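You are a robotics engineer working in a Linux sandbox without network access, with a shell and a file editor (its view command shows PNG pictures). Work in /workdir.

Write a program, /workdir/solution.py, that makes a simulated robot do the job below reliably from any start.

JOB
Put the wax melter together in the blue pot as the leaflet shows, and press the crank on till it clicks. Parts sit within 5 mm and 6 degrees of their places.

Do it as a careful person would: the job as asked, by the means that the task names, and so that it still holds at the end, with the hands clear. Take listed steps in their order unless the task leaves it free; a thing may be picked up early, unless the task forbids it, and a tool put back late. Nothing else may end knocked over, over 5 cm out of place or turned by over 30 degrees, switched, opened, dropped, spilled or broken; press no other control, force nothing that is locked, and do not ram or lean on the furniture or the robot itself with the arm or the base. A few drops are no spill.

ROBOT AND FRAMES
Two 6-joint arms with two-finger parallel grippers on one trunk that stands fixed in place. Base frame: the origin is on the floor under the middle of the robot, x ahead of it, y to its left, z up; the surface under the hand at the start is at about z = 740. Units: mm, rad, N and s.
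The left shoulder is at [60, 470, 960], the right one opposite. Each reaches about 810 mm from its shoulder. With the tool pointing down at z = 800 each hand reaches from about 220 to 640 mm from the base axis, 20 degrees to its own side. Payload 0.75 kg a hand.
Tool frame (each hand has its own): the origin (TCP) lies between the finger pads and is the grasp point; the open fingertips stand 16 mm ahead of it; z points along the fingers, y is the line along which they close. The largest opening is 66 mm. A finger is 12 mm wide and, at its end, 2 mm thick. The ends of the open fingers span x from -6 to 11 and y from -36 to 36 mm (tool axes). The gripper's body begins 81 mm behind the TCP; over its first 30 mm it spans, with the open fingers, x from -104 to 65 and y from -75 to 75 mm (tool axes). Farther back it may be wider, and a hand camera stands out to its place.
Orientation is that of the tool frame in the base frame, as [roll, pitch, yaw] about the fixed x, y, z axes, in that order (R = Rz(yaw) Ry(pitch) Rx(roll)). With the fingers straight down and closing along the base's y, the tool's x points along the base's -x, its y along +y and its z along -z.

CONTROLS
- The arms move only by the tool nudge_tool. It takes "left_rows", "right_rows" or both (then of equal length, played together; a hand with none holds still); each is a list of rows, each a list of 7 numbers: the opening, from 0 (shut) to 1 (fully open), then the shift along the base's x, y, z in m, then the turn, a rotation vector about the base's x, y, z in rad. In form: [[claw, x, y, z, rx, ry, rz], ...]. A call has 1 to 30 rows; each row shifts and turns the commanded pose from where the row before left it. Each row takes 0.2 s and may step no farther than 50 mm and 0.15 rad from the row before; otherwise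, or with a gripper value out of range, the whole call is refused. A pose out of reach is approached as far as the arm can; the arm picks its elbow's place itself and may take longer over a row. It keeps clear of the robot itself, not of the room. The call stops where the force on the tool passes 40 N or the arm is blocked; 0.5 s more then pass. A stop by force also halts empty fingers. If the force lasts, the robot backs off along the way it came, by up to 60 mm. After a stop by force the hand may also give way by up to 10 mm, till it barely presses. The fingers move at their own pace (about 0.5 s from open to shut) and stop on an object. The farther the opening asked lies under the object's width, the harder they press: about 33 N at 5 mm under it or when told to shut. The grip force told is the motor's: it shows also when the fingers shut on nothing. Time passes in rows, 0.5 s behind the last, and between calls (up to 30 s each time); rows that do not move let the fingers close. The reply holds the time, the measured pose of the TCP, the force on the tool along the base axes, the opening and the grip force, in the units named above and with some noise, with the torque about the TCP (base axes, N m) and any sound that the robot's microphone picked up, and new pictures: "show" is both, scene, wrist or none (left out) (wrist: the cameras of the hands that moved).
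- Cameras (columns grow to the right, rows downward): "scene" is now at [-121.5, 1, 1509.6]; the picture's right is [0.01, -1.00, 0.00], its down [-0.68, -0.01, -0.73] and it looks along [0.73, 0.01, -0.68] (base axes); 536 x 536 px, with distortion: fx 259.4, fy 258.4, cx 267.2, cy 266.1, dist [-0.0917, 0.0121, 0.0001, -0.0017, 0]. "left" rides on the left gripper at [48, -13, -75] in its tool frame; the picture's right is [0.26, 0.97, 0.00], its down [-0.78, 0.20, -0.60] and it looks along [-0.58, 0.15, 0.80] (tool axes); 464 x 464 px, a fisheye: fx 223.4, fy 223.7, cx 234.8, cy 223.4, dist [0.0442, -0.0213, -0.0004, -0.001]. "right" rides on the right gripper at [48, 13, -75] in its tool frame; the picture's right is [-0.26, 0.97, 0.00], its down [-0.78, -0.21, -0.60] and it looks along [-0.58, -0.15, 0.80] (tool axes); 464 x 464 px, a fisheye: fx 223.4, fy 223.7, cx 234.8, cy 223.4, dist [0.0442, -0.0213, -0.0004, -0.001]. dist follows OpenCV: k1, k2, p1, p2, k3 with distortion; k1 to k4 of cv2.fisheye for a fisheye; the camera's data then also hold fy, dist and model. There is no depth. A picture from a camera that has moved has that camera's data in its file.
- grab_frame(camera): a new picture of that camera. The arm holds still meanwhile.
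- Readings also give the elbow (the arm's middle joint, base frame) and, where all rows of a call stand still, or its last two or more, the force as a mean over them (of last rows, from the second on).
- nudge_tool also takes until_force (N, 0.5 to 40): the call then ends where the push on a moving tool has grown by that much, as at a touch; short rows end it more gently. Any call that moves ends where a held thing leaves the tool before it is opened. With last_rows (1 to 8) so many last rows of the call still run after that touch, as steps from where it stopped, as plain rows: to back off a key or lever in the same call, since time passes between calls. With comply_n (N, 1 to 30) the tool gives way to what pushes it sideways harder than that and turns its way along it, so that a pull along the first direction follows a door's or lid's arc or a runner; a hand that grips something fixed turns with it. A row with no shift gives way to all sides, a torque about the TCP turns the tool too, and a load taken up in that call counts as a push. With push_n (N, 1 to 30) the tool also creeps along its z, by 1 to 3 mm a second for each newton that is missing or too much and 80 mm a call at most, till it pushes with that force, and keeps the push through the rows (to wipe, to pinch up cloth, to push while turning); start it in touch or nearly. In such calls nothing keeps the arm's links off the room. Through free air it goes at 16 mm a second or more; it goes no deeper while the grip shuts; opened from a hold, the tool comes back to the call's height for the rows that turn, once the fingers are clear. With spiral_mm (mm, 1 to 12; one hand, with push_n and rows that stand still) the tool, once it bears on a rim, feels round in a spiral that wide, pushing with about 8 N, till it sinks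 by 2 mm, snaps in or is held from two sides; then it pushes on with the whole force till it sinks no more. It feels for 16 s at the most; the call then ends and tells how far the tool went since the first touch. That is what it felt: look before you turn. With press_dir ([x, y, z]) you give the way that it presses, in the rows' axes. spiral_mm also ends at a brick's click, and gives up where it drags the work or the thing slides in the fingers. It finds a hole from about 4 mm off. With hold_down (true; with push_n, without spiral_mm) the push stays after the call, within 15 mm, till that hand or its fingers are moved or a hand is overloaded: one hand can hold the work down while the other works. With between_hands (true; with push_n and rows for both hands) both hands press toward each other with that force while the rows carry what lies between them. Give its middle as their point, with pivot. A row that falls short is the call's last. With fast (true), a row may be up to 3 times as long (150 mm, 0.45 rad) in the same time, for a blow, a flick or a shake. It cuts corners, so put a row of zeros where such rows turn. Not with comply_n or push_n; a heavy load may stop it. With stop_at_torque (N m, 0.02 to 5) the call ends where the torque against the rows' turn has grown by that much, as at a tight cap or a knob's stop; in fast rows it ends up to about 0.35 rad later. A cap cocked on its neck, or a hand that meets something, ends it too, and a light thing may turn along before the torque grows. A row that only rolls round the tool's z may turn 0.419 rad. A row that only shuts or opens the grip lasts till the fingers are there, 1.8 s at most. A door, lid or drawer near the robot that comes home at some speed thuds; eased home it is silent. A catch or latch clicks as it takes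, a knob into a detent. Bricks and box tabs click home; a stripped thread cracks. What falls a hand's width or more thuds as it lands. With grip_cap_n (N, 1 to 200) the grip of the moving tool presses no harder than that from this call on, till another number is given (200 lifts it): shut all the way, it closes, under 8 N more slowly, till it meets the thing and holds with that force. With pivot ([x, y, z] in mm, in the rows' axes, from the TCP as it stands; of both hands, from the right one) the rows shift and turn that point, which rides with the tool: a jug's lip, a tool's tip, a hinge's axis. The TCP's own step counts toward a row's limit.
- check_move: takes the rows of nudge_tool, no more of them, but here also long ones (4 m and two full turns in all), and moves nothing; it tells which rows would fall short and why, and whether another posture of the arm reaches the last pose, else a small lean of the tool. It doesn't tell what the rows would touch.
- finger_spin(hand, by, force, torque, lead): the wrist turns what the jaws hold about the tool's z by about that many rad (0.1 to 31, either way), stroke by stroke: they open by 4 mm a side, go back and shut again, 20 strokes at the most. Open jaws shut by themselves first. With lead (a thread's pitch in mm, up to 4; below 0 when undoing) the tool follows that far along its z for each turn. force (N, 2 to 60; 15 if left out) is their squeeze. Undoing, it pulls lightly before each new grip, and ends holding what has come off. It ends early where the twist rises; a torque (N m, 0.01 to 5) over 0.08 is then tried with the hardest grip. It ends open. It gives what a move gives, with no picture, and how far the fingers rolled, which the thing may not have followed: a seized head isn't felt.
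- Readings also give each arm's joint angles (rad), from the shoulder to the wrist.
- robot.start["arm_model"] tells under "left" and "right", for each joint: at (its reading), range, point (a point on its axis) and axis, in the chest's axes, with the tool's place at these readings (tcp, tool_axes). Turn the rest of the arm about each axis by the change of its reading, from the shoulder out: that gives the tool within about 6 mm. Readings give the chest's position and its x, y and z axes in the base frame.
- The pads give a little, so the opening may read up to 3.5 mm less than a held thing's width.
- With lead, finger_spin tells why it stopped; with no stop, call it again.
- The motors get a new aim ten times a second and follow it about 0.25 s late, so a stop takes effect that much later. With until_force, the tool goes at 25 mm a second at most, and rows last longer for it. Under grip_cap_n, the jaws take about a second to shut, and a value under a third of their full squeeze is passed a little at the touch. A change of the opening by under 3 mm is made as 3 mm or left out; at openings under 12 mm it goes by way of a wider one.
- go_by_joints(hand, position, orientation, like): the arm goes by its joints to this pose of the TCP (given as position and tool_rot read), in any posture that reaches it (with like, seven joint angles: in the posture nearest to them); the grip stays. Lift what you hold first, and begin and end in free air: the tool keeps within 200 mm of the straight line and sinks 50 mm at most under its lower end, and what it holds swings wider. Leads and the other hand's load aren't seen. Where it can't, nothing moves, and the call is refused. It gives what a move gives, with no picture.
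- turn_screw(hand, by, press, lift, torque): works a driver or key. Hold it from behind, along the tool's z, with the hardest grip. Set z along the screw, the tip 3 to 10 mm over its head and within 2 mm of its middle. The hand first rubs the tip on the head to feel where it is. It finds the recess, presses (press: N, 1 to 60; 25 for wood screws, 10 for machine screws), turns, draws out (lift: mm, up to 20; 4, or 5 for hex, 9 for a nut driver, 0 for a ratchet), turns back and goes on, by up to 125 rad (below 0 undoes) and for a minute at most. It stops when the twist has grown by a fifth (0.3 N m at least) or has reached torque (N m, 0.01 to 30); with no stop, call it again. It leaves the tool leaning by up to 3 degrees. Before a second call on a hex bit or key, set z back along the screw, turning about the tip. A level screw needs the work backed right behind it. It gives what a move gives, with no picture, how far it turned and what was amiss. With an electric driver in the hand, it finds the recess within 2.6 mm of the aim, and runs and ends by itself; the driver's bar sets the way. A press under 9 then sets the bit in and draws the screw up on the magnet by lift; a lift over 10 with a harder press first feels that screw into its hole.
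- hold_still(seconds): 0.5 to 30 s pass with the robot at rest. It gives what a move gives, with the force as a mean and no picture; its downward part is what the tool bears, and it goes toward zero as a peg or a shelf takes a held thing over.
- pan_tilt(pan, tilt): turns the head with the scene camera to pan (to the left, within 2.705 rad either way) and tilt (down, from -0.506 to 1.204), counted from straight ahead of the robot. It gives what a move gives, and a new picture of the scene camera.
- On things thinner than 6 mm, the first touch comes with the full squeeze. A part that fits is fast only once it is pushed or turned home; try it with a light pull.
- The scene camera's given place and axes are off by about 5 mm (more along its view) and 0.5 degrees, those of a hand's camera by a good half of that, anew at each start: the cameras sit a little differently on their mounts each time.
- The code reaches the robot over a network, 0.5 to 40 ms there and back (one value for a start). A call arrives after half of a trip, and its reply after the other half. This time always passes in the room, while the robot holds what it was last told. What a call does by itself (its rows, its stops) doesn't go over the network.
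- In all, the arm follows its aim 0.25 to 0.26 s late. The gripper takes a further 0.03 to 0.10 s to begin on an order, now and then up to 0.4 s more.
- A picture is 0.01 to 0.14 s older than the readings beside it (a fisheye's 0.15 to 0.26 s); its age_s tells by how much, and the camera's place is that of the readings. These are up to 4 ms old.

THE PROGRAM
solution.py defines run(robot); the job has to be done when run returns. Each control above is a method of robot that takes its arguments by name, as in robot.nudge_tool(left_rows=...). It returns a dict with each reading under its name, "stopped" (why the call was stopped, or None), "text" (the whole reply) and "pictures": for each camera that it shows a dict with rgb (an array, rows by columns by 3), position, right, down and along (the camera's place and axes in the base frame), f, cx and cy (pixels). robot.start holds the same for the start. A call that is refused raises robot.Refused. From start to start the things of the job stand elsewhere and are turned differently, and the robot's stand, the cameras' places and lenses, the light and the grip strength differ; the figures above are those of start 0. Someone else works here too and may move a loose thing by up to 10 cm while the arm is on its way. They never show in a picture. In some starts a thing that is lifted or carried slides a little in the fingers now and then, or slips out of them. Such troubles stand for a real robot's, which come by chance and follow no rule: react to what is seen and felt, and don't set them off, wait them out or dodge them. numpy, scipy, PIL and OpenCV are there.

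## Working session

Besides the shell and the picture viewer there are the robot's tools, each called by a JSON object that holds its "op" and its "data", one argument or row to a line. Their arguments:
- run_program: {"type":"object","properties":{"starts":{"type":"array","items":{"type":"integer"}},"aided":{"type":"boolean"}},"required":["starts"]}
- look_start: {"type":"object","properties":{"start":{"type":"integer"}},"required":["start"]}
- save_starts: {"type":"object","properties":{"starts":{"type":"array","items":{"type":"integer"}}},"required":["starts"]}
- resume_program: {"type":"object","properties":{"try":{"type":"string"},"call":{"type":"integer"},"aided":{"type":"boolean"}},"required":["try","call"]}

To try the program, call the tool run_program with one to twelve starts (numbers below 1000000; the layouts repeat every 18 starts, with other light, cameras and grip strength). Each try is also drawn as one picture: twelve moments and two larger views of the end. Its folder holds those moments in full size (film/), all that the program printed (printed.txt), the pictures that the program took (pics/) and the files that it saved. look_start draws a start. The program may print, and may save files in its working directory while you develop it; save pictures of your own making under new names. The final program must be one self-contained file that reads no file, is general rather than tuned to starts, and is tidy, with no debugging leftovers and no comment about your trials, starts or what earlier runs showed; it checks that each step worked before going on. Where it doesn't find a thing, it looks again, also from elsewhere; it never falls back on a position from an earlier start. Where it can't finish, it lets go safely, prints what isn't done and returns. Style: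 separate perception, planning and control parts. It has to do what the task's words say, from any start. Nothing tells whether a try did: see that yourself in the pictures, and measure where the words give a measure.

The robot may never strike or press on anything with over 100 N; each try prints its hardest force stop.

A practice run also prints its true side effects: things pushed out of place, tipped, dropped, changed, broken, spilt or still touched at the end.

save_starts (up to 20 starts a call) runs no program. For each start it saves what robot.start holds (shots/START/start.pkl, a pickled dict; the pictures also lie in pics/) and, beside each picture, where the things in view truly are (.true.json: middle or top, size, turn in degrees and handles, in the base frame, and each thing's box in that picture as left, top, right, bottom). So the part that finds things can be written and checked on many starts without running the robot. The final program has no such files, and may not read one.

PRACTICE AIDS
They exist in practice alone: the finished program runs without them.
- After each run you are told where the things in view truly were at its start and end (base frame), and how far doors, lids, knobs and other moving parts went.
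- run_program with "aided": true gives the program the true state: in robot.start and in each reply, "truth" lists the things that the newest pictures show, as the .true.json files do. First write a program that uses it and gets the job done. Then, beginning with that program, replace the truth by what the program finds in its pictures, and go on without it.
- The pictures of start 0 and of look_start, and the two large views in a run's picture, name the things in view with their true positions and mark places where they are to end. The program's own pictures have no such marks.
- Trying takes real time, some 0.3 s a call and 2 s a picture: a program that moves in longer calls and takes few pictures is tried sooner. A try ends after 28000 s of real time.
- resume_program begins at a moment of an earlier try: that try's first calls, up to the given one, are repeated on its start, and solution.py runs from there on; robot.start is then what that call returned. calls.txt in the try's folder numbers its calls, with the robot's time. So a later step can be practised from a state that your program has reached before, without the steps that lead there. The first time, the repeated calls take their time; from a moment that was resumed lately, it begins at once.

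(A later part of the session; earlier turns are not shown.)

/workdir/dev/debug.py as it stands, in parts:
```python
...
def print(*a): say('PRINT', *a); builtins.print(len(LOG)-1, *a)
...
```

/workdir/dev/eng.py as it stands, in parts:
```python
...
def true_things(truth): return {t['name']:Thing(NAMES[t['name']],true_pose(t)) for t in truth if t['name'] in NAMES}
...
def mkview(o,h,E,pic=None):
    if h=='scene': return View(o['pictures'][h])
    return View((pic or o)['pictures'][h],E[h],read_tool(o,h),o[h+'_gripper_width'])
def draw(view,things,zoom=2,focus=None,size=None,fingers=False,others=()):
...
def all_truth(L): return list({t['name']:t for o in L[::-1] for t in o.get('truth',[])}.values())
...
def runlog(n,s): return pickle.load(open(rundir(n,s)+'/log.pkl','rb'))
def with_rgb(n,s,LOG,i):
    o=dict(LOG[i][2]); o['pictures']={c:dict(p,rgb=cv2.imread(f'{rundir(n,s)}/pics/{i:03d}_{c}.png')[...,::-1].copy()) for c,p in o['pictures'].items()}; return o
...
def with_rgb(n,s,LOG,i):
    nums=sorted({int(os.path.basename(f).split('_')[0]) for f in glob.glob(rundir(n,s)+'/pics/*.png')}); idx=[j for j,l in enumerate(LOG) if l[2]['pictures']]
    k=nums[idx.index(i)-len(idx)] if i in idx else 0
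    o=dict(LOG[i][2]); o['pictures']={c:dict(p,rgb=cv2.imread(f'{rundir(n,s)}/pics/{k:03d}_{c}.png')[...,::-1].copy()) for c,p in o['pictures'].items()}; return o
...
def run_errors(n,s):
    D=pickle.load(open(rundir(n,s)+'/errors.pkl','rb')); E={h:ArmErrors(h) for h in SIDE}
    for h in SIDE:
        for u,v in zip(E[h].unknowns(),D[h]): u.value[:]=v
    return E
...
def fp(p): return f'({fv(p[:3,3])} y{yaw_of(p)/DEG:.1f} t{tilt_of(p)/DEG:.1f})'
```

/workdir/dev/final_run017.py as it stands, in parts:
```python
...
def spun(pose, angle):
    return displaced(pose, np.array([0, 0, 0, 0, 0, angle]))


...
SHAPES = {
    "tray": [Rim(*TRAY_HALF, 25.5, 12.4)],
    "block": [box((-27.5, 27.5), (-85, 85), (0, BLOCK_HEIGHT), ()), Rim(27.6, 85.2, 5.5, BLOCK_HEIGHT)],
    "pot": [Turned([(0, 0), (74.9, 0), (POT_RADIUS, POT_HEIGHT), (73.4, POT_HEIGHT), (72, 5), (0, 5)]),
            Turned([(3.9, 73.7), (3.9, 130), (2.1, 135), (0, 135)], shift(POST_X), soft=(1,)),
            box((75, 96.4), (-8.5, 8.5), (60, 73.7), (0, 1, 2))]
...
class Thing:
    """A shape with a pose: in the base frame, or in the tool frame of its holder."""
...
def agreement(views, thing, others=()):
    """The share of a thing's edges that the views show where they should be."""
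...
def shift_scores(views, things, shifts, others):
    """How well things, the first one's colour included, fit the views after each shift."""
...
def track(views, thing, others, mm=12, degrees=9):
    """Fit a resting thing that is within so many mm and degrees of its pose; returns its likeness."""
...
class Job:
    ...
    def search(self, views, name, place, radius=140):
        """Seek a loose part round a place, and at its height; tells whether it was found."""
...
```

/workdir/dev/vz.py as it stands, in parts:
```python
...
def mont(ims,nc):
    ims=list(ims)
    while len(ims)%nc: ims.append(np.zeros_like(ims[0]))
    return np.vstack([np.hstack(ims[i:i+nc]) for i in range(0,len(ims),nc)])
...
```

```bash
cd /workdir && grep -v "^[0-9]*    \. " runs/019_start92/trace.txt | awk '$1>=440' | cut -c1-170 | head -70; echo; grep -E "stirrer" runs/019_start92/trace.txt | cut -c1-150
```

```text
447   see pot 0.59 (331.8,-12.6,740.3 y-89.6 t0.2) T[329.8,-10.0,740 y-89 t0]
447   see wax pot 0.63 (331.4,-11.6,760.3 y-22.1 t0.3) T[330.0,-9.0,760 y-27 t0]
447   see lid 0.84 (332.6,-10.7,848.4 y-89.7 t0.2) T[330.7,-8.0,848 y-89 t0]
447   see crank 0.51 (333.2,-10.4,896.2 y-89.3 t0.3) T[330.5,-5.0,890 y-91 t8]
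447   see crank 0.58 (333.0,-9.2,895.1 y-90.6 t0.5) T[330.5,-5.0,890 y-91 t8]
447 CHECK crank -1.0
447 PLAN crank right cost 0.2 lean 0 q 1.05,0.70,0.93,0.01,1.49,-0.18 > 1.05,0.70,0.93,0.01,1.49,-0.18 goal (332.8,-10.7,896.4 y-90.6 t0.0)
451   see pot 0.58 (331.9,-12.8,740.5 y-89.6 t0.2) T[329.8,-10.0,740 y-89 t0]
451   see wax pot 0.62 (331.8,-11.7,760.5 y-22.0 t0.2) T[330.0,-9.0,760 y-27 t0]
451   see lid 0.83 (332.5,-10.8,848.6 y-89.6 t0.2) T[330.7,-8.0,848 y-89 t0]
451   see crank 0.55 (332.6,-10.3,896.6 y-90.0 t0.2) T[330.5,-5.0,890 y-91 t8]
452 grip -> 0.0 25.5
460 PRINT ! ['heard: snap']
467   see pot 0.56 (331.6,-12.6,740.6 y-89.7 t0.2) T[329.8,-10.0,740 y-89 t0]
467   see wax pot 0.64 (331.7,-11.3,760.7 y-22.3 t0.3) T[330.0,-9.0,760 y-27 t0]
467   see lid 0.80 (332.6,-10.7,848.7 y-89.7 t0.2) T[330.7,-8.0,848 y-89 t0]
467   see crank 0.61 (333.7,-10.2,896.7 y-91.0 t0.3) T[331.1,-6.0,895 y-92 t1]
467   see crank 0.75 (332.4,-9.7,897.3 y-93.0 t0.3) T[331.1,-6.0,895 y-92 t1]
467 CHECK crank -3.3
467 PLAN crank right cost 2.9 lean 0 q 1.05,0.71,0.97,0.01,1.46,-0.92 > 1.05,0.71,0.97,0.01,1.46,-0.97 goal (332.4,-9.7,897.3 y-89.7 t0.3)
471   see pot 0.57 (331.0,-12.4,740.9 y-89.5 t0.1) T[329.8,-10.0,740 y-89 t0]
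471   see wax pot 0.59 (331.2,-11.2,760.8 y-22.4 t0.2) T[330.0,-9.0,760 y-27 t0]
471   see lid 0.82 (332.2,-10.5,848.8 y-89.9 t0.1) T[330.7,-8.0,848 y-89 t0]
471   see crank 0.75 (332.1,-9.3,896.8 y-93.4 t0.2) T[331.1,-6.0,895 y-92 t1]
476 grip -> 18.4 32.7
477 held crank 0.84 shift 0.4,-0.2,-1.0 turn -0.8,0.9,-2.0 (332.4,-9.9,897.9 y-91.4 t1.3) T[331.0,-6.0,895 y-90 t1]
487   see pot 0.56 (331.0,-12.5,741.1 y-89.6 t0.3) T[329.8,-10.0,740 y-89 t0]
487   see wax pot 0.61 (331.6,-11.3,761.1 y-22.2 t0.3) T[330.0,-9.0,760 y-27 t0]
487   see lid 0.87 (332.3,-10.4,849.0 y-89.8 t0.2) T[330.7,-8.0,848 y-89 t0]
487   see crank 0.75 (332.0,-9.3,897.0 y-89.6 t0.4) T[330.9,-6.0,895 y-88 t1]
487   see crank 0.75 (332.0,-9.2,896.9 y-89.5 t0.6) T[330.9,-6.0,895 y-88 t1]
487 CHECK crank 0.1
489 grip -> 0.0 25.9
493 SHOVE left (264.4,49.1,823.3 y137.2 t140.0) q 1.28,0.40,2.10,-1.61,0.34,1.88 way 172.9,-47.9,0.0
494 grip -> 0.0 24.3
499 SHOVE right (271.4,-75.3,796.5 y-133.5 t155.0) q 1.15,0.42,2.04,-0.47,0.29,0.72 way 172.9,-47.9,0.0
500    both l 270.3,43.6,808.9 F 1,-4,-1 r 273.6,-72.3,781.5 F -3,-7,2
501    both l 277.4,41.7,802.7 F -8,10,3 r 290.8,-80.4,777.7 F -6,-8,2
502    both l 307.8,37.0,807.5 F -5,8,2 r 308.7,-85.0,779.0 F -5,-7,2
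503    both l 323.0,31.2,806.1 F -6,9,2 r 325.8,-90.4,778.9 F -7,-8,3
504    both l 340.1,28.6,802.8 F -7,12,3 r 344.8,-96.6,776.9 F -8,-10,2
505    both l 358.4,22.0,804.4 F -8,13,3 r 363.6,-100.3,778.5 F -7,-8,1
506    both l 375.7,16.6,804.4 F -9,13,3 r 381.4,-106.6,778.2 F -8,-8,2
507    both l 396.5,14.1,804.2 F -8,13,3 r 399.3,-111.3,778.0 F -10,-9,2
508    both l 412.6,6.7,804.7 F -8,13,3 r 418.0,-117.3,778.9 F -9,-8,3
509    both l 431.5,2.7,803.1 F -10,14,2 r 437.3,-122.5,777.8 F -9,-9,2
510    both l 449.9,-3.3,803.5 F -8,13,2 r 454.9,-126.1,778.3 F -9,-9,2
511    both l 449.6,-3.5,803.5 F -3,3,-4 r 454.6,-125.5,778.5 F 1,-1,-4
522   seek lid 0.66 (503.1,-60.8,849.0 y-99.2 t0.1) T[501.6,-55.2,848 y-98 t0]
522   see pot 0.51 (504.3,-63.5,741.2 y-99.2 t0.7) T[501.5,-58.1,740 y-98 t0]
522   see wax pot 0.62 (504.0,-62.0,761.2 y-31.9 t0.8) T[501.0,-56.0,760 y-36 t0]
522   see lid 0.80 (503.2,-60.8,849.1 y-99.2 t0.7) T[501.6,-55.2,848 y-98 t0]
522   see crank 0.79 (503.3,-59.6,897.2 y-98.8 t0.8) T[501.4,-53.7,895 y-98 t1]
522 PRINT Trying again, as no arm can move the pot to its place.
524 PRINT Trying again, as no arm can move the pot to its place.
524 PRINT Trying again, as no arm can move the pot to its place.
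524 PRINT Trying again, as no arm can move the pot to its place.
524 PRINT Trying again, as no arm can move the pot to its place.
524 PRINT Trying again, as no arm can move the pot to its place.
524 PRINT Stopped, as no arm can move the pot to its place. Not done: putting the pot back.
526 PRINT clock 974.3 cpu 161 wall 1179

44   in block stirrer 0.64 (337.8,-263.6,748.8 y0.2 t0.7) T[343.0,-265.0,749 y0 t0]
48 found stirrer (343.9,-269.3,748.7 y-1.3 t0.6) T[343.0,-265.0,749 y0 t0]
149 PLAN stirrer right cost 0.9 lean 0 q 0.63,0.14,2.03,-0.00,0.95,0.60 > 1.05,0.71,1.04,0.01,1.37,-0.60 goal (332.1,-12.8,764.4 y91.0 t0.0)
153   see stirrer 0.66 (343.9,-268.9,748.6 y-1.2 t0.4) T[343.0,-265.0,749 y0 t0]
163 held stirrer 0.66 shift -1.0,0.6,0.6 turn 0.1,-0.1,3.0 (332.4,-12.3,805.8 y88.2 t0.3) T[330.0,-10.0,805 y92 t1]
172 lowered stirrer True off 1.9,3.1,-0.6,0.5,-0.3,0.3
179   see stirrer 0.66 (331.3,-10.4,765.2 y90.5 t0.6) T[330.0,-9.0,764 y94 t0]
179   see stirrer 0.67 (332.1,-9.3,765.3 y90.7 t1.3) T[330.0,-9.0,764 y94 t0]
179 CHECK stirrer 0.3
183   see stirrer 0.69 (332.1,-11.6,765.3 y91.5 t0.4) T[330.0,-9.0,764 y94 t0]
183   lean stirrer (331.5,-11.3,765.0 y92.8 t0.6) T[330.0,-9.0,764 y94 t0]
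```

```bash
cd /workdir && grep -E " pot " runs/019_start82/trace.txt | grep -v "wax pot" | cut -c1-150 | sed -n '1,8p;$p'; grep -E "thermometer|dial" runs/019_start82/trace.txt | cut -c1-150
```

```text
3   seek pot 0.80 (504.4,-1.0,740.0 y-141.0 t0.0) T[503.5,-6.1,740 y-141 t0]
25   seek pot 0.76 (447.2,6.9,739.0 y-139.5 t0.6) T[448.3,11.2,740 y-139 t0]
48   seek pot 0.75 (443.2,17.3,739.3 y-138.8 t0.3) T[448.3,11.2,740 y-139 t0]
48 found pot (453.4,9.3,740.2 y-140.1 t0.3) T[448.3,11.2,740 y-139 t0]
49 PLAN pot left cost 2.3 lean 0 q 0.99,0.87,0.98,-0.06,1.29,-0.67 > 1.20,0.72,1.26,-0.06,1.16,-0.46 goal (337.4,-10.7,740.2 y-140.1 t0.3)
53   see pot 0.69 (453.1,10.3,740.1 y-139.5 t0.5) T[448.3,11.2,740 y-139 t0]
68   seek pot 0.78 (321.6,-11.1,739.6 y-139.7 t0.2) T[316.3,-10.8,740 y-139 t0]
68   see pot 0.78 (321.6,-11.1,739.6 y-139.7 t0.2) T[316.3,-10.8,740 y-139 t0]
407   see pot 0.52 (437.7,15.1,740.1 y-150.6 t0.5) T[433.6,15.3,740 y-151 t0]
44   seek thermometer 0.62 (326.2,-354.7,749.1 y-0.0 t0.5) T[327.0,-359.0,748 y0 t1]
44   dial (326.2,-354.7,749.1 y-31.2 t0.5) T[327.0,-359.0,748 y0 t1]
48 found thermometer (328.6,-360.6,749.2 y-32.4 t0.5) T[327.0,-359.0,748 y0 t1]
293 PLAN thermometer right cost 2.1 lean 0 q 0.42,0.12,2.31,-0.03,0.70,-1.01 > 1.13,0.75,1.01,-0.03,1.39,1.58 goal (296.9,17.5,812.7 y-139.6 t0.0)
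298   see thermometer 0.64 (328.3,-361.0,749.1 y-32.4 t0.4) T[326.0,-359.0,748 y0 t1]
298   dial (328.3,-361.0,749.1 y-0.5 t0.4) T[326.0,-359.0,748 y0 t1]
298 PRINT Trying again, as the thermometer has turned.
298 PLAN thermometer right cost 2.1 lean 0 q 0.40,0.11,2.32,-0.04,0.70,1.56 > 1.14,0.75,1.00,-0.03,1.39,-1.55 goal (296.9,17.5,812.7 y-139.6 t0.0)
302   see thermometer 0.64 (328.5,-360.8,749.3 y-0.5 t0.6) T[326.0,-359.0,748 y0 t1]
302   dial (328.5,-360.8,749.3 y0.2 t0.6) T[326.0,-359.0,748 y0 t1]
313 held thermometer 0.68 shift -0.7,-0.2,-0.6 turn 1.1,0.7,0.0 (299.5,17.7,887.3 y-139.8 t0.9) T[296.0,17.0,887 y-139 t1]
313   dial (299.5,17.7,887.3 y-139.6 t0.9) T[296.0,17.0,887 y-139 t1]
320 lowered thermometer True off 0.1,0.1,1.0,0.6,-0.2,0.2
328   see thermometer 0.65 (297.1,16.5,812.2 y-139.2 t0.5) T[292.0,17.0,813 y-139 t0]
328   see thermometer 0.65 (297.1,16.4,812.5 y-139.2 t0.5) T[292.0,17.0,813 y-139 t0]
328   dial (297.1,16.4,812.5 y-140.0 t0.5) T[292.0,17.0,813 y-139 t0]
328 CHECK thermometer -0.5
344   see thermometer 0.60 (296.2,16.7,811.9 y-139.9 t0.3) T[292.0,17.0,813 y-139 t0]
```

```bash
cd /workdir && grep -E " pot " runs/019_start92/trace.txt | grep -v "wax pot" | cut -c1-150 | sed -n '1,12p'; cd dev; cat > t20.py <<'E'
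import re,glob,sys
import numpy as np
w=lambda a,p:(a+p/2)%p-p/2
for f in sorted(sum((glob.glob(f'/workdir/runs/{int(n):03d}_*/trace.txt') for n in sys.argv[1:]),[])):
    last={}; out=[]
    for l in open(f):
        m=re.search(r'(see|dial|held) ([a-z ]*?) ?(\d\.\d\d )?\(.* y(-?[\d.]+) t.*T\[.* y(-?\d+) t',l)
        if m: last[m[2] or 'thermometer']=(float(m[4]),float(m[5]))
        if m and m[1]=='held' and m[2]=='stirrer': held=w(last['stirrer'][0]-last['stirrer'][1],180)
        m=re.search(r'CHECK (trivet|stirrer|lid|thermometer|crank) (-?[\d.]+)',l)
        if m and m[1] in last:
            p=180 if m[1] in('trivet','stirrer') else 360
            out.append(f"{m[1][:3]} {float(m[2]):.1f}/{w(last[m[1]][1]-last['pot'][1],p):.0f}"+(f" (h{held:.1f})" if m[1]=='stirrer' else ''))
    print(f.split('/')[-2],' | '.join(out))
E
python3 t20.py 11 12 15 18 19
```

```text
3   seek pot 0.77 (495.3,-48.3,739.8 y-89.7 t0.2) T[501.8,-56.0,740 y-89 t0]
25   seek pot 0.71 (497.8,-66.2,739.5 y-90.4 t0.2) T[501.8,-56.0,740 y-89 t0]
48   seek pot 0.75 (495.3,-50.6,741.7 y92.5 t0.4) T[501.8,-56.0,740 y-89 t0]
48 found pot (505.3,-60.9,740.1 y91.2 t0.2) T[501.8,-56.0,740 y-89 t0]
48 PLAN pot right cost 2.5 lean 0 q 0.85,0.87,0.98,0.01,1.28,-0.80 > 1.15,0.68,1.33,0.01,1.12,-0.50 goal (345.3,-12.9,740.1 y91.2 t0.2)
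52   see pot 0.68 (503.9,-60.5,742.2 y90.3 t0.6) T[501.8,-56.0,740 y-89 t0]
67   seek pot 0.77 (332.3,-12.5,740.5 y-89.5 t0.1) T[329.8,-10.0,740 y-89 t0]
67   see pot 0.77 (332.3,-12.4,740.5 y-89.5 t0.1) T[329.8,-10.0,740 y-89 t0]
72   see pot 0.75 (333.0,-14.6,740.9 y-89.2 t0.1) T[329.8,-10.0,740 y-89 t0]
105   see pot 0.74 (332.9,-15.5,740.5 y-89.3 t0.6) T[329.8,-10.0,740 y-89 t0]
109   see pot 0.74 (332.8,-14.1,740.6 y-88.9 t0.2) T[329.8,-10.0,740 y-89 t0]
148   see pot 0.56 (332.9,-14.0,740.3 y-89.0 t0.3) T[329.8,-10.0,740 y-89 t0]Traceback (most recent call last):
  File "/workdir/dev/t20.py", line 13, in <module>
    out.append(f"{m[1][:3]} {float(m[2]):.1f}/{w(last[m[1]][1]-last['pot'][1],p):.0f}"+(f" (h{held:.1f})" if m[1]=='stirrer' else ''))
                                                                                              ^^^^
NameError: name 'held' is not defined. Did you mean: 'help'?
```

```bash
cd /workdir/dev && sed -i 's/last={}; out=\[\]/last={}; out=[]; held=99/' t20.py && python3 t20.py 11 12 15 18 19; cat > t21.py <<'E'
import re,glob,collections
w=lambda a,p:(a+p/2)%p-p/2
N=collections.Counter()
for f in sorted(glob.glob('/workdir/runs/0*/trace.txt')):
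    k=0
    for l in open(f):
        m=re.search(r'seek (pot|lid) (\d\.\d\d )\(.* y(-?[\d.]+) t.*T\[.* y(-?\d+) t',l)
        if m:
            k+=m[1]=='pot'; e=w(float(m[3])-float(m[4]),360); N[m[1],min(k,4) if m[1]=='pot' else 0]+=1
            if abs(e)>8: print(f.split('/')[-2],k,l.strip())
print(N)
E
python3 t21.py
```

```text
011_start20 tri -0.2/0 | sti -2.5/0 (h99.0) | sti -1.0/0 (h99.0) | lid -0.1/0 | the 1.5/1 | cra -0.6/0 | cra -1.1/-1
011_start24 tri 0.1/0 | sti -4.5/-2 (h99.0) | sti -4.5/-2 (h99.0) | sti -0.5/-1 (h99.0) | lid 0.3/0 | the -1.2/0 | cra -2.8/1 | cra 1.1/1 | cra 0.8/0
011_start26 tri 0.5/0 | sti -0.9/-1 (h99.0) | lid -0.4/1 | the 1.6/2 | cra 1.0/0 | cra -2.3/-2
011_start27 tri -0.2/0 | sti 0.4/0 (h99.0) | lid -0.1/-1
011_start29 tri -0.6/0 | sti 1.3/1 (h99.0) | lid 0.1/0 | the 1.6/1 | cra -3.5/-1 | cra 2.2/3 | cra 0.2/3 | cra 3.0/3
011_start34 tri -0.4/0 | sti -0.1/1 (h99.0) | lid -0.2/1 | the 1.7/2 | cra -0.3/-1 | cra -2.8/-2 | cra -0.1/0
011_start35 tri -0.3/0 | sti 1.1/2 (h99.0) | lid -0.1/2 | the 0.6/1 | cra -0.4/-1 | cra -2.5/-2 | cra -0.8/0
011_start37 tri -0.4/0 | sti -1.2/-2 (h99.0) | lid 0.2/1 | the 1.7/1 | cra 1.1/0 | cra 0.1/0
011_start39 tri -0.3/-1 | sti -0.6/-1 (h99.0) | lid 0.5/0 | the -0.0/0 | cra -1.0/1 | cra 0.6/1
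011_start41 tri 0.3/0 | sti 0.7/1 (h99.0) | lid 0.2/-1 | the 0.5/-1 | cra 1.4/2 | cra 1.4/1
012_start27 tri -0.2/0 | sti 0.1/0 (h99.0) | lid -0.1/-1 | the 1.1/0 | cra -0.7/-2 | cra 4.1/0 | cra 0.3/0 | cra -0.2/0
012_start42 tri -0.5/-1 | sti -3.7/-1 (h99.0) | sti -0.4/-1 (h99.0) | lid 0.2/0 | the -0.2/-1 | cra -1.2/0 | cra 0.3/0
012_start43 tri 0.5/1 | sti 0.9/1 (h99.0) | lid -0.5/1 | the -0.5/1 | cra 0.2/-1 | cra -1.4/-1
012_start44 tri 0.2/0 | sti 0.7/1 (h99.0) | lid -0.0/0 | the 0.3/0 | cra 3.3/3 | cra -1.6/1 | cra 0.2/1
012_start45 tri -0.2/0 | sti -1.4/0 (h99.0) | lid -0.2/-1 | the 1.1/0 | cra -0.7/-2 | cra -1.8/-2
012_start46 tri -0.0/0 | sti 1.5/1 (h99.0) | lid -0.3/-1 | the 0.1/-1 | cra 2.1/0 | cra -0.3/0
012_start47 tri -0.4/0 | sti 1.3/2 (h99.0) | lid 0.2/1 | the -0.8/0 | cra -3.0/0 | cra 0.6/2 | cra 1.5/2
012_start48 tri -0.3/0 | sti 2.6/3 (h99.0) | sti 1.5/1 (h99.0) | lid -0.3/1 | the 1.4/0 | cra 1.0/-1 | cra -0.4/-1
012_start49 tri -0.2/0
012_start50 tri -0.1/0 | sti -2.9/-2 (h99.0) | sti -0.1/1 (h99.0) | lid 0.2/-1 | the -0.0/-1 | cra -1.4/1 | cra 0.2/1
012_start51 tri 0.2/1 | sti -2.3/-1 (h99.0) | lid -0.5/1 | the 0.5/1 | cra -0.7/0 | cra -0.4/0
012_start54 tri -0.4/0 | sti -2.9/1 (h99.0) | sti -0.3/0 (h99.0) | lid -0.4/0 | the -0.5/1 | cra -1.4/-1 | cra 4.4/1 | cra 1.4/0 | cra 0.4/0
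015_start46 tri -0.1/0 | sti 3.3/3 (h99.0) | sti -2.1/-2 (h99.0) | lid 0.0/0 | the 0.8/1 | cra -4.0/-2 | cra 1.2/0 | cra 0.5/0
015_start49 tri -0.0/0 | sti -0.0/0 (h99.0) | lid 0.0/0 | the 0.5/0 | cra 0.5/0 | cra 0.7/0
015_start55 tri 0.3/0 | sti -0.4/0 (h99.0) | lid -0.0/0 | the 2.3/1 | cra 0.3/-1 | cra -1.1/-1
018_start66 tri -0.0/0 | sti 0.2/0 (h99.0) | lid -0.2/1 | the 0.4/0 | cra 1.1/-1 | cra -0.6/-1
018_start76 tri 0.3/0 | sti 3.4/3 (h99.0) | sti 1.0/0 (h99.0) | lid -0.6/-1 | the 2.4/1 | cra 0.1/-1 | cra -0.7/-2
018_start77 tri 0.1/0 | sti 0.6/1 (h99.0) | lid 0.7/-1 | the 0.6/0 | cra 2.4/2 | cra 0.8/1
018_start78 tri -0.6/0 | sti 3.1/0 (h99.0) | sti -0.2/0 (h99.0) | lid 0.4/0 | the -0.6/-1 | cra -1.0/0 | cra 0.4/0
018_start79 tri -0.1/0 | sti 1.1/1 (h99.0) | lid -0.2/0 | the 1.2/2 | cra 0.0/-1 | cra -0.8/-1
018_start80 tri 0.3/0 | sti 0.3/0 (h99.0) | lid -0.2/1 | the -0.0/0 | cra 1.0/0 | cra -1.1/-1
018_start81 tri -0.2/0 | sti -0.5/0 (h99.0) | lid -0.3/-1 | the 0.3/0 | cra -0.2/-1 | cra -0.5/-1
018_start84 tri 0.0/0 | sti 0.9/1 (h99.0) | lid -0.6/0 | the 0.8/1 | cra -0.2/-1 | cra -0.4/-1
019_start82 tri -0.3/0 | sti 1.6/2 (h99.0) | lid 0.2/0 | the -0.5/0 | cra -2.1/0 | cra -0.3/0
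019_start83 tri 0.1/0 | sti 3.9/4 (h99.0) | sti 3.5/2 (h99.0) | sti 0.8/1 (h99.0) | lid -0.3/-1 | the 0.4/0 | cra -1.3/0 | cra 0.3/0
019_start85 tri 0.0/0 | sti 0.6/1 (h99.0) | lid -0.3/1 | the -0.2/1 | cra 2.1/1 | cra 1.1/0
019_start86 tri -0.1/0 | sti -0.1/1 (h99.0) | lid 0.1/-1 | the 0.7/0 | cra -2.3/1 | cra 2.3/3
019_start87 tri 0.5/1 | sti 2.4/3 (h99.0) | lid -0.7/1 | the -0.8/0 | cra -2.7/-2 | cra -0.9/0 | cra -0.3/0
019_start88 tri 0.0/0 | sti 2.1/2 (h99.0) | lid -0.2/1 | the 0.4/2 | cra 1.2/0 | cra -0.4/0
019_start89 tri 0.2/0 | sti -0.2/0 (h99.0) | lid -0.3/1 | the 1.3/1 | cra 1.4/1 | cra -0.0/0
019_start90 tri -0.3/0 | sti -0.8/-1 (h99.0) | lid 0.1/1 | the 1.1/1 | cra -0.1/-1 | cra -1.1/-1
019_start91 tri -0.1/0 | sti -0.4/0 (h99.0) | lid -0.1/1 | the 0.3/1 | cra -2.0/-1 | cra -1.9/-1
019_start92 tri -0.2/0 | sti 0.3/3 (h99.0) | lid -0.3/0 | the 0.7/1 | cra -1.0/-2 | cra -3.3/-3 | cra 0.1/1
019_start93 tri 0.0/0 | sti -1.9/-1 (h99.0) | lid 0.0/0 | the 0.8/0 | cra -1.8/0 | cra -0.4/0
019_start94 tri 0.1/0 | sti 0.3/0 (h99.0) | lid 0.1/0 | the 0.2/0 | cra -0.2/-1 | cra 0.1/-1
010_start20 3 48   seek pot 0.75 (497.9,-53.2,741.1 y91.6 t0.4) T[501.8,-56.0,740 y-89 t0]
010_start26 1 3   seek pot 0.61 (560.6,-69.5,740.1 y63.4 t0.0) T[548.0,-76.0,740 y5 t0]
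011_start20 3 48   seek pot 0.75 (497.4,-53.5,741.0 y91.7 t0.5) T[501.8,-56.0,740 y-89 t0]
011_start26 4 463   seek lid 0.55 (551.7,-82.3,848.4 y-21.5 t0.1) T[550.2,-79.4,848 y-8 t0]
013_start2 3 48   seek pot 0.74 (496.5,-53.8,741.5 y92.0 t0.6) T[501.8,-56.0,740 y-89 t0]
016_start60 4 528   seek lid 0.49 (514.0,-24.7,848.8 y50.4 t0.3) T[508.7,-31.1,848 y64 t0]
019_start92 3 48   seek pot 0.75 (495.3,-50.6,741.7 y92.5 t0.4) T[501.8,-56.0,740 y-89 t0]
Counter({('lid', 0): 162, ('pot', 1): 90, ('pot', 2): 90, ('pot', 3): 90, ('pot', 4): 83})
```

```bash
cd /workdir && cat src/d_vision.py; cat dev/vz.py; tail -12 dev/eng.py; cat dev/mock.py
```

```text
# =============================================================================
# Perception
# =============================================================================


class Unknown:
    """Numbers that a fit may change, each expected within its spread of zero."""

    def __init__(self, spread):
        self.spread = np.array(spread, float)
        self.value = np.zeros(len(self.spread))


def loose(mm, degrees):
    """An unknown shift and turn, with one spread for all axes or one for each."""
    return Unknown(np.concatenate([np.broadcast_to(mm, 3), np.broadcast_to(degrees, 3) * DEG]))


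class ArmErrors:
    """How an arm's tool and camera truly lie, given what its motors read."""

    def __init__(self, hand):
        self.hand = hand
        self.joints = Unknown(np.array([1.2, 0.5, 1, 3, 2, 2.5]) * DEG)
        self.gains = Unknown(np.full(6, 0.35 * DEG))
        self.flange = loose(1.5, 0.15)
        self.mount = loose(2.5, 0.3)

    def unknowns(self):
        return [self.joints, self.gains, self.flange, self.mount]

    def offsets(self, q):
        return self.joints.value + self.gains.value * (q - MIDDLE_POSTURE)

    def tool(self, q):
        """The tool's true pose at these readings."""
        return forward_kinematics(self.hand, q + self.offsets(q)) @ motion(self.flange.value)

    def angles(self, pose):
        """The readings at which the tool truly has this pose; None out of reach."""
        q = inverse_kinematics(self.hand, pose @ inverse(motion(self.flange.value)))
        return None if q is None else q - self.offsets(q)

    def jacobian(self, q, point):
        """How a point of the tool frame shifts, and the tool turns, with each joint."""
        poses = [self.tool(q + step) @ shift(*point) for step in [0, *np.eye(6) * 1e-5]]
        return np.array([difference(poses[0], pose) for pose in poses[1:]]).T / 1e-5


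class Thing:
    """A shape with a pose: in the base frame, or in the tool frame of its holder."""

    def __init__(self, name, pose, solids=None):
        self.name = name
        self.solids = solids or SHAPES[name]
        self.points = np.vstack([c for s in self.solids for c in s.edges(np.array([999.0, 0, 0]))])[:, :3]
        self.middle = (self.points.min(axis=0) + self.points.max(axis=0)) / 2
        self.radius = length(self.points - self.middle).max() + 3
        self.put(pose)

    def put(self, pose, play=None, holder=None, pivot=None):
        """Take it to lie at pose, give or take play, which turns about pivot."""
        self.holder = holder
        self.play = play or loose((8, 8, 0.2), (0.1, 0.1, 10))
        self.anchor = shift(*(pose[:3, 3] if pivot is None else pivot))
        self.rest = inverse(self.anchor) @ pose

    @property
    def pose(self):
        return self.anchor @ motion(self.play.value) @ self.rest

    @property
    def position(self):
        return self.pose[:3, 3]


def sample(image, pixels):
    pixels = pixels.astype(np.float32)
    return cv2.remap(image, pixels[..., 0], pixels[..., 1], cv2.INTER_LINEAR,
                     borderMode=cv2.BORDER_REPLICATE)


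class View:
    """One picture, with the means to tell where a point shows in it."""

    def __init__(self, picture, errors=None, tool=None, opening=0.0):
        self.lens = picture
        self.errors = errors
        self.hand = errors.hand if errors else None
        self.image = cv2.GaussianBlur((picture["rgb"].astype(np.float32) / 255) ** 0.7, (0, 0), 0.6)
        axes = np.column_stack([picture["right"], picture["down"], picture["along"]])
        self.mount = pose_of(picture["position"], Rotation.from_matrix(axes).as_matrix())
        self.fingers = []
        if errors:
            self.q = inverse_kinematics(self.hand, tool)
            self.mount = inverse(tool) @ self.mount
            self.wobble = loose(0.4, 0.15)
            self.fingers = [finger_thing(self.hand, side, opening) for side in (-1, 1)]
        else:
            self.wobble = loose(6.0, 0.6)

    @property
    def tool(self):
        return self.errors.tool(self.q) @ motion(self.wobble.value)

    def camera(self, holder=None):
        """The camera's pose in the base frame, or in its tool's if holder is given."""
        if not self.errors:
            return self.mount @ motion(self.wobble.value)
        mount = self.mount @ motion(self.errors.mount.value)
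        return mount if holder else self.tool @ mount

    def seen_pose(self, thing):
        return inverse(self.camera(thing.holder)) @ thing.pose

    def pixels(self, points):
        """Where points, given in the camera's frame, show in the picture."""
        x, y, z = np.moveaxis(points, -1, 0)
        k = self.lens["dist"]
        if self.lens["model"] == "fisheye":
            r = np.hypot(x, y) + 1e-9
            angle = np.minimum(np.arctan2(r, z), 1.5)
            a2 = angle * angle
            gain = angle * (1 + a2 * (k[0] + a2 * (k[1] + a2 * (k[2] + a2 * k[3])))) / r
            u, v = x * gain, y * gain
        else:
            x, y = x / np.maximum(z, 1), y / np.maximum(z, 1)
            r2 = x * x + y * y
            gain = 1 + r2 * (k[0] + r2 * (k[1] + r2 * k[4]))
            u = x * gain + 2 * k[2] * x * y + k[3] * (r2 + 2 * x * x)
            v = y * gain + k[2] * (r2 + 2 * y * y) + 2 * k[3] * x * y
        return np.stack([self.lens["f"] * u + self.lens["cx"],
                         self.lens["fy"] * v + self.lens["cy"]], axis=-1)

    def in_frame(self, pixels, margin=5):
        rows, columns = self.image.shape[:2]
        u, v = np.moveaxis(pixels, -1, 0)
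        inside = (u > margin) & (v > margin) & (u < columns - margin) & (v < rows - margin)
        if self.lens["model"] == "fisheye":
            inside &= np.hypot(u - self.lens["cx"], v - self.lens["cy"]) < 1.05 * self.lens["f"]
            inside &= v < 0.86 * rows
        return inside

    def project(self, points, holder=None):
        return self.pixels(apply(inverse(self.camera(holder)), points))

    def colours(self, pixels):
        return sample(self.image, pixels)

    def grain(self):
        """The doubled direction of each edge as a vector, short where the edge is faint."""
        smooth = cv2.GaussianBlur(self.image, (0, 0), 0.9)
        dx, dy = (cv2.Sobel(smooth, -1, *order) / 8 for order in ((1, 0), (0, 1)))
        xx, yy, xy = ((a * b).sum(axis=2) for a, b in ((dx, dx), (dy, dy), (dx, dy)))
        return np.dstack([xx - yy, 2 * xy]) / (xx + yy + 0.02 ** 2)[..., None]

    def hidden(self, points, things):
        """Which points, given in the camera's frame, lie behind things or fingers."""
        rays = unit(points)
        ends = points - 1.2 * rays
        hidden = np.zeros(len(points), bool)
        for thing in self.fingers + [t for t in things if t.holder in (None, self.hand)]:
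            pose = self.seen_pose(thing)
            near = ~hidden & (length(np.cross(rays, apply(pose, thing.middle))) < thing.radius)
            if near.any():
                back = inverse(pose)
                local = apply(back, ends[near])
                hidden[near] = np.any([s.cuts(back[:3, 3], local) for s in thing.solids], axis=0)
        return hidden


def finger_thing(hand, side, opening):
    blade = Convex(FINGER_BLADE * (1, side, 1), [(0, 1), (1, 4), (2, 5)])
    thing = Thing("finger", np.eye(4), [blade, Convex(FINGER_ROOT * (1, side, 1), [])])
    thing.radius = 120.0
    thing.put(shift(y=side * opening / 2), holder=hand)
    return thing


def coolness(colours):
    """Above zero for blue and teal, below for wood."""
    return (colours[..., 2] - colours[..., 0]) / (colours[..., 2] + colours[..., 0] + 0.1)


class Outline:
    """The edges of one thing that one view should show, and where it does show them."""

    STEP = 0.5

    def __init__(self, view, thing, others):
        self.view, self.thing = view, thing
        pose = view.seen_pose(thing)
        curves = [c for solid in thing.solids for c in solid.edges(inverse(pose)[:3, 3])]
        rows = np.vstack(curves)
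        curve = np.repeat(np.arange(len(curves)), [len(c) for c in curves])
        points = apply(pose, rows[:, :3])
        pixels = view.pixels(points)
        along = view.pixels(apply(pose, rows[:, :3] + 0.1 * rows[:, 3:])) - pixels
        keep = view.in_frame(pixels)
        if thing not in view.fingers:
            keep[keep] = ~view.hidden(points[keep], {thing, *others})
        self.points, self.pixels, self.curve = rows[keep, :3], pixels[keep], curve[keep]
        self.along = unit(along[keep])
        self.across = self.along[:, ::-1] * (-1, 1)
        self.weight = np.minimum(length(along[keep]) * 10 * EDGE_SPACING / 3, 1)

    def __len__(self):
        return len(self.points)

    def profiles(self, reach):
        """Offsets across the edges, and the colours found there."""
        offsets = np.arange(-reach - 1.5, reach + 1.51, self.STEP)
        line = self.pixels[:, None] + offsets[:, None] * self.across[:, None]
        colours = sum(self.view.colours(line + s * self.along[:, None]) for s in (-1, 0, 1)) / 3
        return offsets[2:-2], colours

    def match(self, reach, by_tint=False):
        """Seek each edge within reach pixels; by_tint seeks a step from teal to wood."""
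        offsets, colours = self.profiles(reach)
        if by_tint:
            cool = np.clip(coolness(colours), -0.03, 0.15)
            slope = cool[:, :-4] - cool[:, 4:]
        else:
            slope = length(colours[:, 3:-1] - colours[:, 1:-3])
        peak = (slope[:, 1:-1] >= slope[:, :-2]) & (slope[:, 1:-1] > slope[:, 2:])
        nearness = np.exp(-0.5 * (offsets[1:-1] / (0.6 * reach)) ** 2)
        best = 1 + (peak * slope[:, 1:-1] * nearness).argmax(axis=1)
        rows = np.arange(len(self))
        before, top, after = (slope[rows, best + k] for k in (-1, 0, 1))
        fraction = 0.5 * (before - after) / np.minimum(before - 2 * top + after, -1e-9)
        offset = offsets[best] + self.STEP * np.clip(fraction, -0.5, 0.5)
        self.found = self.pixels + offset[:, None] * self.across
        self.contrast = peak[rows, best - 1] * np.clip((top - 0.008) / 0.025, 0, 1)
        self.trust = self.weight * self.contrast * np.where(self.crowded(), 0.2, 1)

    def crowded(self):
        """Which edges run so near to another one that the two blur together."""
        i, j = cKDTree(self.pixels).query_pairs(5.0, output_type="ndarray").T
        gap = abs(((self.pixels[i] - self.pixels[j]) * self.across[i]).sum(axis=1))
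        parallel = abs((self.across[i] * self.across[j]).sum(axis=1)) > 0.9
        close = parallel & (self.curve[i] != self.curve[j]) & (gap > 0.6) & (gap < 3.0)
        return np.isin(np.arange(len(self)), np.concatenate([i[close], j[close]]))

    def misses(self, pose=None):
        """How many pixels each edge of the shape lies from the one that was found."""
        pose = self.view.seen_pose(self.thing) if pose is None else pose
        return ((self.view.pixels(apply(pose, self.points)) - self.found) * self.across).sum(axis=1)

    def unknowns(self):
        errors = self.view.errors
        if self.thing.holder:
            return [self.thing.play, errors.mount]
        return [self.thing.play, self.view.wobble] + (errors.unknowns() if errors else [])


def outlines_of(views, things, others):
    every = (Outline(view, thing, others) for view in views for thing in things
             if thing.holder in (None, view.hand))
    return [outline for outline in every if len(outline) > 3]


def adjust(outlines, unknowns, tolerance):
    """One robust Gauss-Newton step that lays the outlines on their matches."""
    ends = np.cumsum([len(u.value) for u in unknowns])
    columns = {u: np.arange(end - len(u.value), end) for u, end in zip(unknowns, ends)}
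    spread = np.concatenate([u.spread for u in unknowns])
    now = np.concatenate([u.value for u in unknowns]) / spread
    blocks = []
    for outline in outlines:
        free = [u for u in outline.unknowns() if u in columns]
        miss, slopes = outline.misses(), []
        for unknown in free:
            for k, size in enumerate(unknown.spread):
                unknown.value[k] += 1e-3 * size
                slopes.append((outline.misses() - miss) / 1e-3)
                unknown.value[k] -= 1e-3 * size
        if free:
            index = np.concatenate([columns[u] for u in free])
            blocks.append((index, np.array(slopes).T, miss, outline.trust))
    step = np.zeros(len(now))
    for _ in range(4):
        matrix, vector = np.eye(len(now)), now.copy()
        for index, slopes, miss, trust in blocks:
            left = (miss + slopes @ step[index]) / tolerance
            weighted = slopes.T * (trust / (1 + left ** 2) ** 1.5 / tolerance ** 2)
            matrix[np.ix_(index, index)] += weighted @ slopes
            vector[index] += weighted @ miss
        step = -np.linalg.solve(matrix, vector)
    for unknown, index in columns.items():
        unknown.value += step[index] * unknown.spread


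def fit(views, things, unknowns, others=(), reaches=(6, 4, 3, 2, 2), by_tint=False, fingers=False):
    """Change the unknowns till the things' edges lie on those in the views."""
    for reach in reaches:
        outlines = outlines_of(views, things, [*things, *others])
        if fingers:
            outlines += [o for view in views for o in outlines_of([view], view.fingers, [])]
        for outline in outlines:
            outline.match(reach, by_tint)
        adjust(outlines, unknowns, max(0.35 * reach, 0.7))


def agreement(views, thing, others=()):
    """The share of a thing's edges that the views show where they should be."""
    good, total = 0.0, 6.0 * len(views)
    for outline in outlines_of(views, [thing], others):
        outline.match(4)
        good += (outline.weight * outline.contrast * np.exp(-0.5 * (outline.misses() / 1.2) ** 2)).sum()
        total += outline.weight.sum()
    return good / total


import numpy as np, cv2, pickle, glob
np.set_printoptions(precision=2,suppress=True,linewidth=200)
def camR(c): return np.array([c['right'],c['down'],c['along']]).T
def projc(c,Q):
    Q=np.asarray(Q,float)
    k=c['dist']
    if c['model']=='fisheye':
        r=np.hypot(Q[...,0],Q[...,1])+1e-12; t=np.arctan2(r,Q[...,2]); t2=t*t
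        s=t*(1+t2*(k[0]+t2*(k[1]+t2*(k[2]+t2*k[3]))))/r
        x,y=Q[...,0]*s,Q[...,1]*s
    else:
        a,b=Q[...,0]/Q[...,2],Q[...,1]/Q[...,2]; r2=a*a+b*b; s=1+r2*(k[0]+r2*(k[1]+r2*k[4]))
        x=a*s+2*k[2]*a*b+k[3]*(r2+2*a*a); y=b*s+k[2]*(r2+2*b*b)+2*k[3]*a*b
    return np.stack([c['f']*x+c['cx'],c['fy']*y+c['cy']],-1)
def proj(c,P): return projc(c,(np.asarray(P,float)-c['position'])@camR(c))
def plane(c,o,ex,ey,w,h,s):
    u,v=np.meshgrid((np.arange(w)-w/2)/s,(np.arange(h)-h/2)/s)
    P=np.array(o)+u[...,None]*np.array(ex)+v[...,None]*np.array(ey)
    m=proj(c,P).astype(np.float32)
    return cv2.remap(np.ascontiguousarray(c['rgb'][...,::-1]),m[...,0],m[...,1],cv2.INTER_CUBIC)
def look(c,o,half,n=500):
    d=np.array(o)-c['position']; d/=np.linalg.norm(d)
    ex=np.cross(d,[0,0,1]); ex/=np.linalg.norm(ex); ey=np.cross(d,ex)
    return plane(c,o,ex,ey,n,n,n/2/half)
def mont(ims,nc):
    ims=list(ims)
    while len(ims)%nc: ims.append(np.zeros_like(ims[0]))
    return np.vstack([np.hstack(ims[i:i+nc]) for i in range(0,len(ims),nc)])
def load(n,s='*'): return pickle.load(open(glob.glob(f'/workdir/runs/{n:03d}_start{s}/log.pkl')[0],'rb'))
def gam(im,g=0.7): return (255*(im/255.)**g).astype(np.uint8)
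def lab(im,t):
    im=np.ascontiguousarray(im); cv2.putText(im,str(t),(4,16),0,0.5,(0,255,255),1,cv2.LINE_AA); return im
def truth_at(LOG,c,name):
    for i in range(c,-1,-1):
        if LOG[i][2]['pictures']:
            for t in LOG[i][2].get('truth',[]):
                if t['name']==TN[name]: return t
def run_errors(n,s):
    D=pickle.load(open(rundir(n,s)+'/errors.pkl','rb')); E={h:ArmErrors(h) for h in SIDE}
    for h in SIDE:
        for u,v in zip(E[h].unknowns(),D[h]): u.value[:]=v
    return E
def fv(v, d=1): return ','.join(f'{x:.{d}f}' for x in v)
def fp(p): return f'({fv(p[:3,3])} y{yaw_of(p)/DEG:.1f} t{tilt_of(p)/DEG:.1f})'
# flow + planning test with stubbed perception
import eng,json
from eng import *
G=eng.__dict__
class Rob:
    class Refused(Exception): pass
    def __init__(s,n):
        s.start=pickle.load(open(f'/workdir/shots/{n}/start.pkl','rb')); s.C={}; s.n=0; s.rows=0; s.pics=0; s.w=dict(left=66,right=66)
        for h in SIDE: s.C[h]=forward_kinematics(h,inverse_kinematics(h,read_tool(s.start,h))-np.array([0,14,6,0,1,0])/1000)
        s.q={h:inverse_kinematics(h,read_tool(s.start,h)) for h in SIDE}
    def nudge_tool(s,show=None,**k):
        o=dict(s.start); s.n+=1; s.pics+=bool(show)
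        for h in SIDE:
            for r in k.get(h+'_rows',[]):
                s.rows+=1; s.C[h]=displaced(s.C[h],np.array(r[1:])*[1000,1000,1000,1,1,1]); s.w[h]=max(r[0]*66,s.width)
                c=inverse_kinematics(h,s.C[h])
                if c is None: print('   OUT OF REACH',s.n); continue
                s.q[h]=np.clip(s.q[h],c-lead_at(h,c,1),c-lead_at(h,c,-1))
                if abs(c[5])>3.05 or c[4]>2.2 or c[1]>1.25 or abs(c[3])>2.5: print('   LIMIT',s.n,c)
            T=forward_kinematics(h,s.q[h]); o[h+'_position']=T[:3,3]; o[h+'_tool_rot']=Rotation.from_matrix(T[:3,:3]).as_euler('xyz'); o[h+'_gripper_width']=s.w[h]
        o['stopped']=None; o['text']='snap'; return o
    def grab_frame(s,**k): s.pics+=1; return s.start
    def check_move(s,**k): return dict(text="")
    pan_tilt=grab_frame; width=0
for f in ('track','track_held','likeness'): G[f]=lambda *a:1.0
for f in ('track_stack','track_lean','read_dial','has_strayed'): G[f]=lambda *a:False
def survey(s):
    for a in s.arms.values(): s.park(a)
    T={}
    for f in glob.glob(f'/workdir/shots/{N}/**/*.true.json',recursive=True):
        d=json.load(open(f)); d=d if isinstance(d,list) else d.get('things',d)
        for t in d: T[t['name']]=t
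    for n,t in true_things(T.values()).items():
        if t.name=='tray': s.trays.append(t)
        else: s.things[t.name]=t
    s.trays.sort(key=lambda t:-t.position[1])
    c=s.things['crank']
    if is_lying(c.pose): c.put(shift(*T['crank']['centre'][:2],753)@turn_z(np.random.RandomState(N).uniform(0,6.28))@turn_x(88*DEG*(1 if N%2 else -1))@shift(26,0,-18))
Job.survey=survey
Job.find_part=lambda s,n: None
Job.find_stack=lambda s: s.views_toward(s.things["pot"].position+(0,0,60))
op=Job.pick
def pick(s,arm,t,g): s.robot.width=g.width; return op(s,arm,t,g)
Job.pick=pick
pl=Job.arm_for
def arm_for(s,p,t):
    r=pl(s,p,t); OUT.append(f'{t.name[:4]} {r.hand[0]} {p.cost:.1f}/{180-tilt_of(p.grasp)/DEG:.0f}'); return r
Job.arm_for=arm_for
for N in map(int,sys.argv[1:]):
    r=Rob(N); j=Job(r); OUT=[]; t0=time.time()
    try: j.work(); j.withdraw()
    except Trouble as e: print('TROUBLE',e)
    print(N,r.n,r.rows,r.pics,'%.0fs'%(time.time()-t0),' | '.join(OUT),flush=True)
```

```bash
cd /workdir/dev && cat > t22.py <<'E'
from eng import *
n,s=19,92
LOG,SNAP=runlog(n,s); E=run_errors(n,s)
idx=[i for i in range(44,53) if LOG[i][2]['pictures']]; print(idx)
V=[mkview(with_rgb(n,s,LOG,i),'right',E) for i in idx[1:]]
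T=true_things(all_truth([l[2] for l in LOG[:49]])); pot=T.pop('water pot'); others=list(T.values())
ims=[]
for flip in (0,math.pi):
    for vs in (V[:2],V[2:]):
        p=Thing('pot',spun(pot.pose,flip)); print(flip,track(vs,p,others),fp(p.pose), shift_scores(vs,[p],np.zeros((1,3)),others))
        q=Thing('post',p.pose,SHAPES['pot'][1:3]); print('   post',agreement(vs,q,others+[p]))
        ims+=[draw(v,[p],focus=p,size=380,others=others) for v in vs]
cv2.imwrite('../m0.png',mont(ims,4))
E
python3 t22.py
```

```text
[44, 46, 48, 50, 52]
0 0.7371199279805982 (504.1,-61.0,741.0 y-89.3 t0.3) [1.16]
   post 0.6911357059971183
0 0.7282173133256664 (503.9,-60.6,742.0 y-89.6 t0.7) [1.21]
   post 0.6747357287358217
3.141592653589793 0.7633270472547705 (504.9,-60.9,740.6 y91.0 t0.5) [1.11]
   post 0.3968097338683686
3.141592653589793 0.6794675891191706 (503.9,-60.5,742.0 y90.3 t0.6) [1.12]
   post 0.35880268701040424
```

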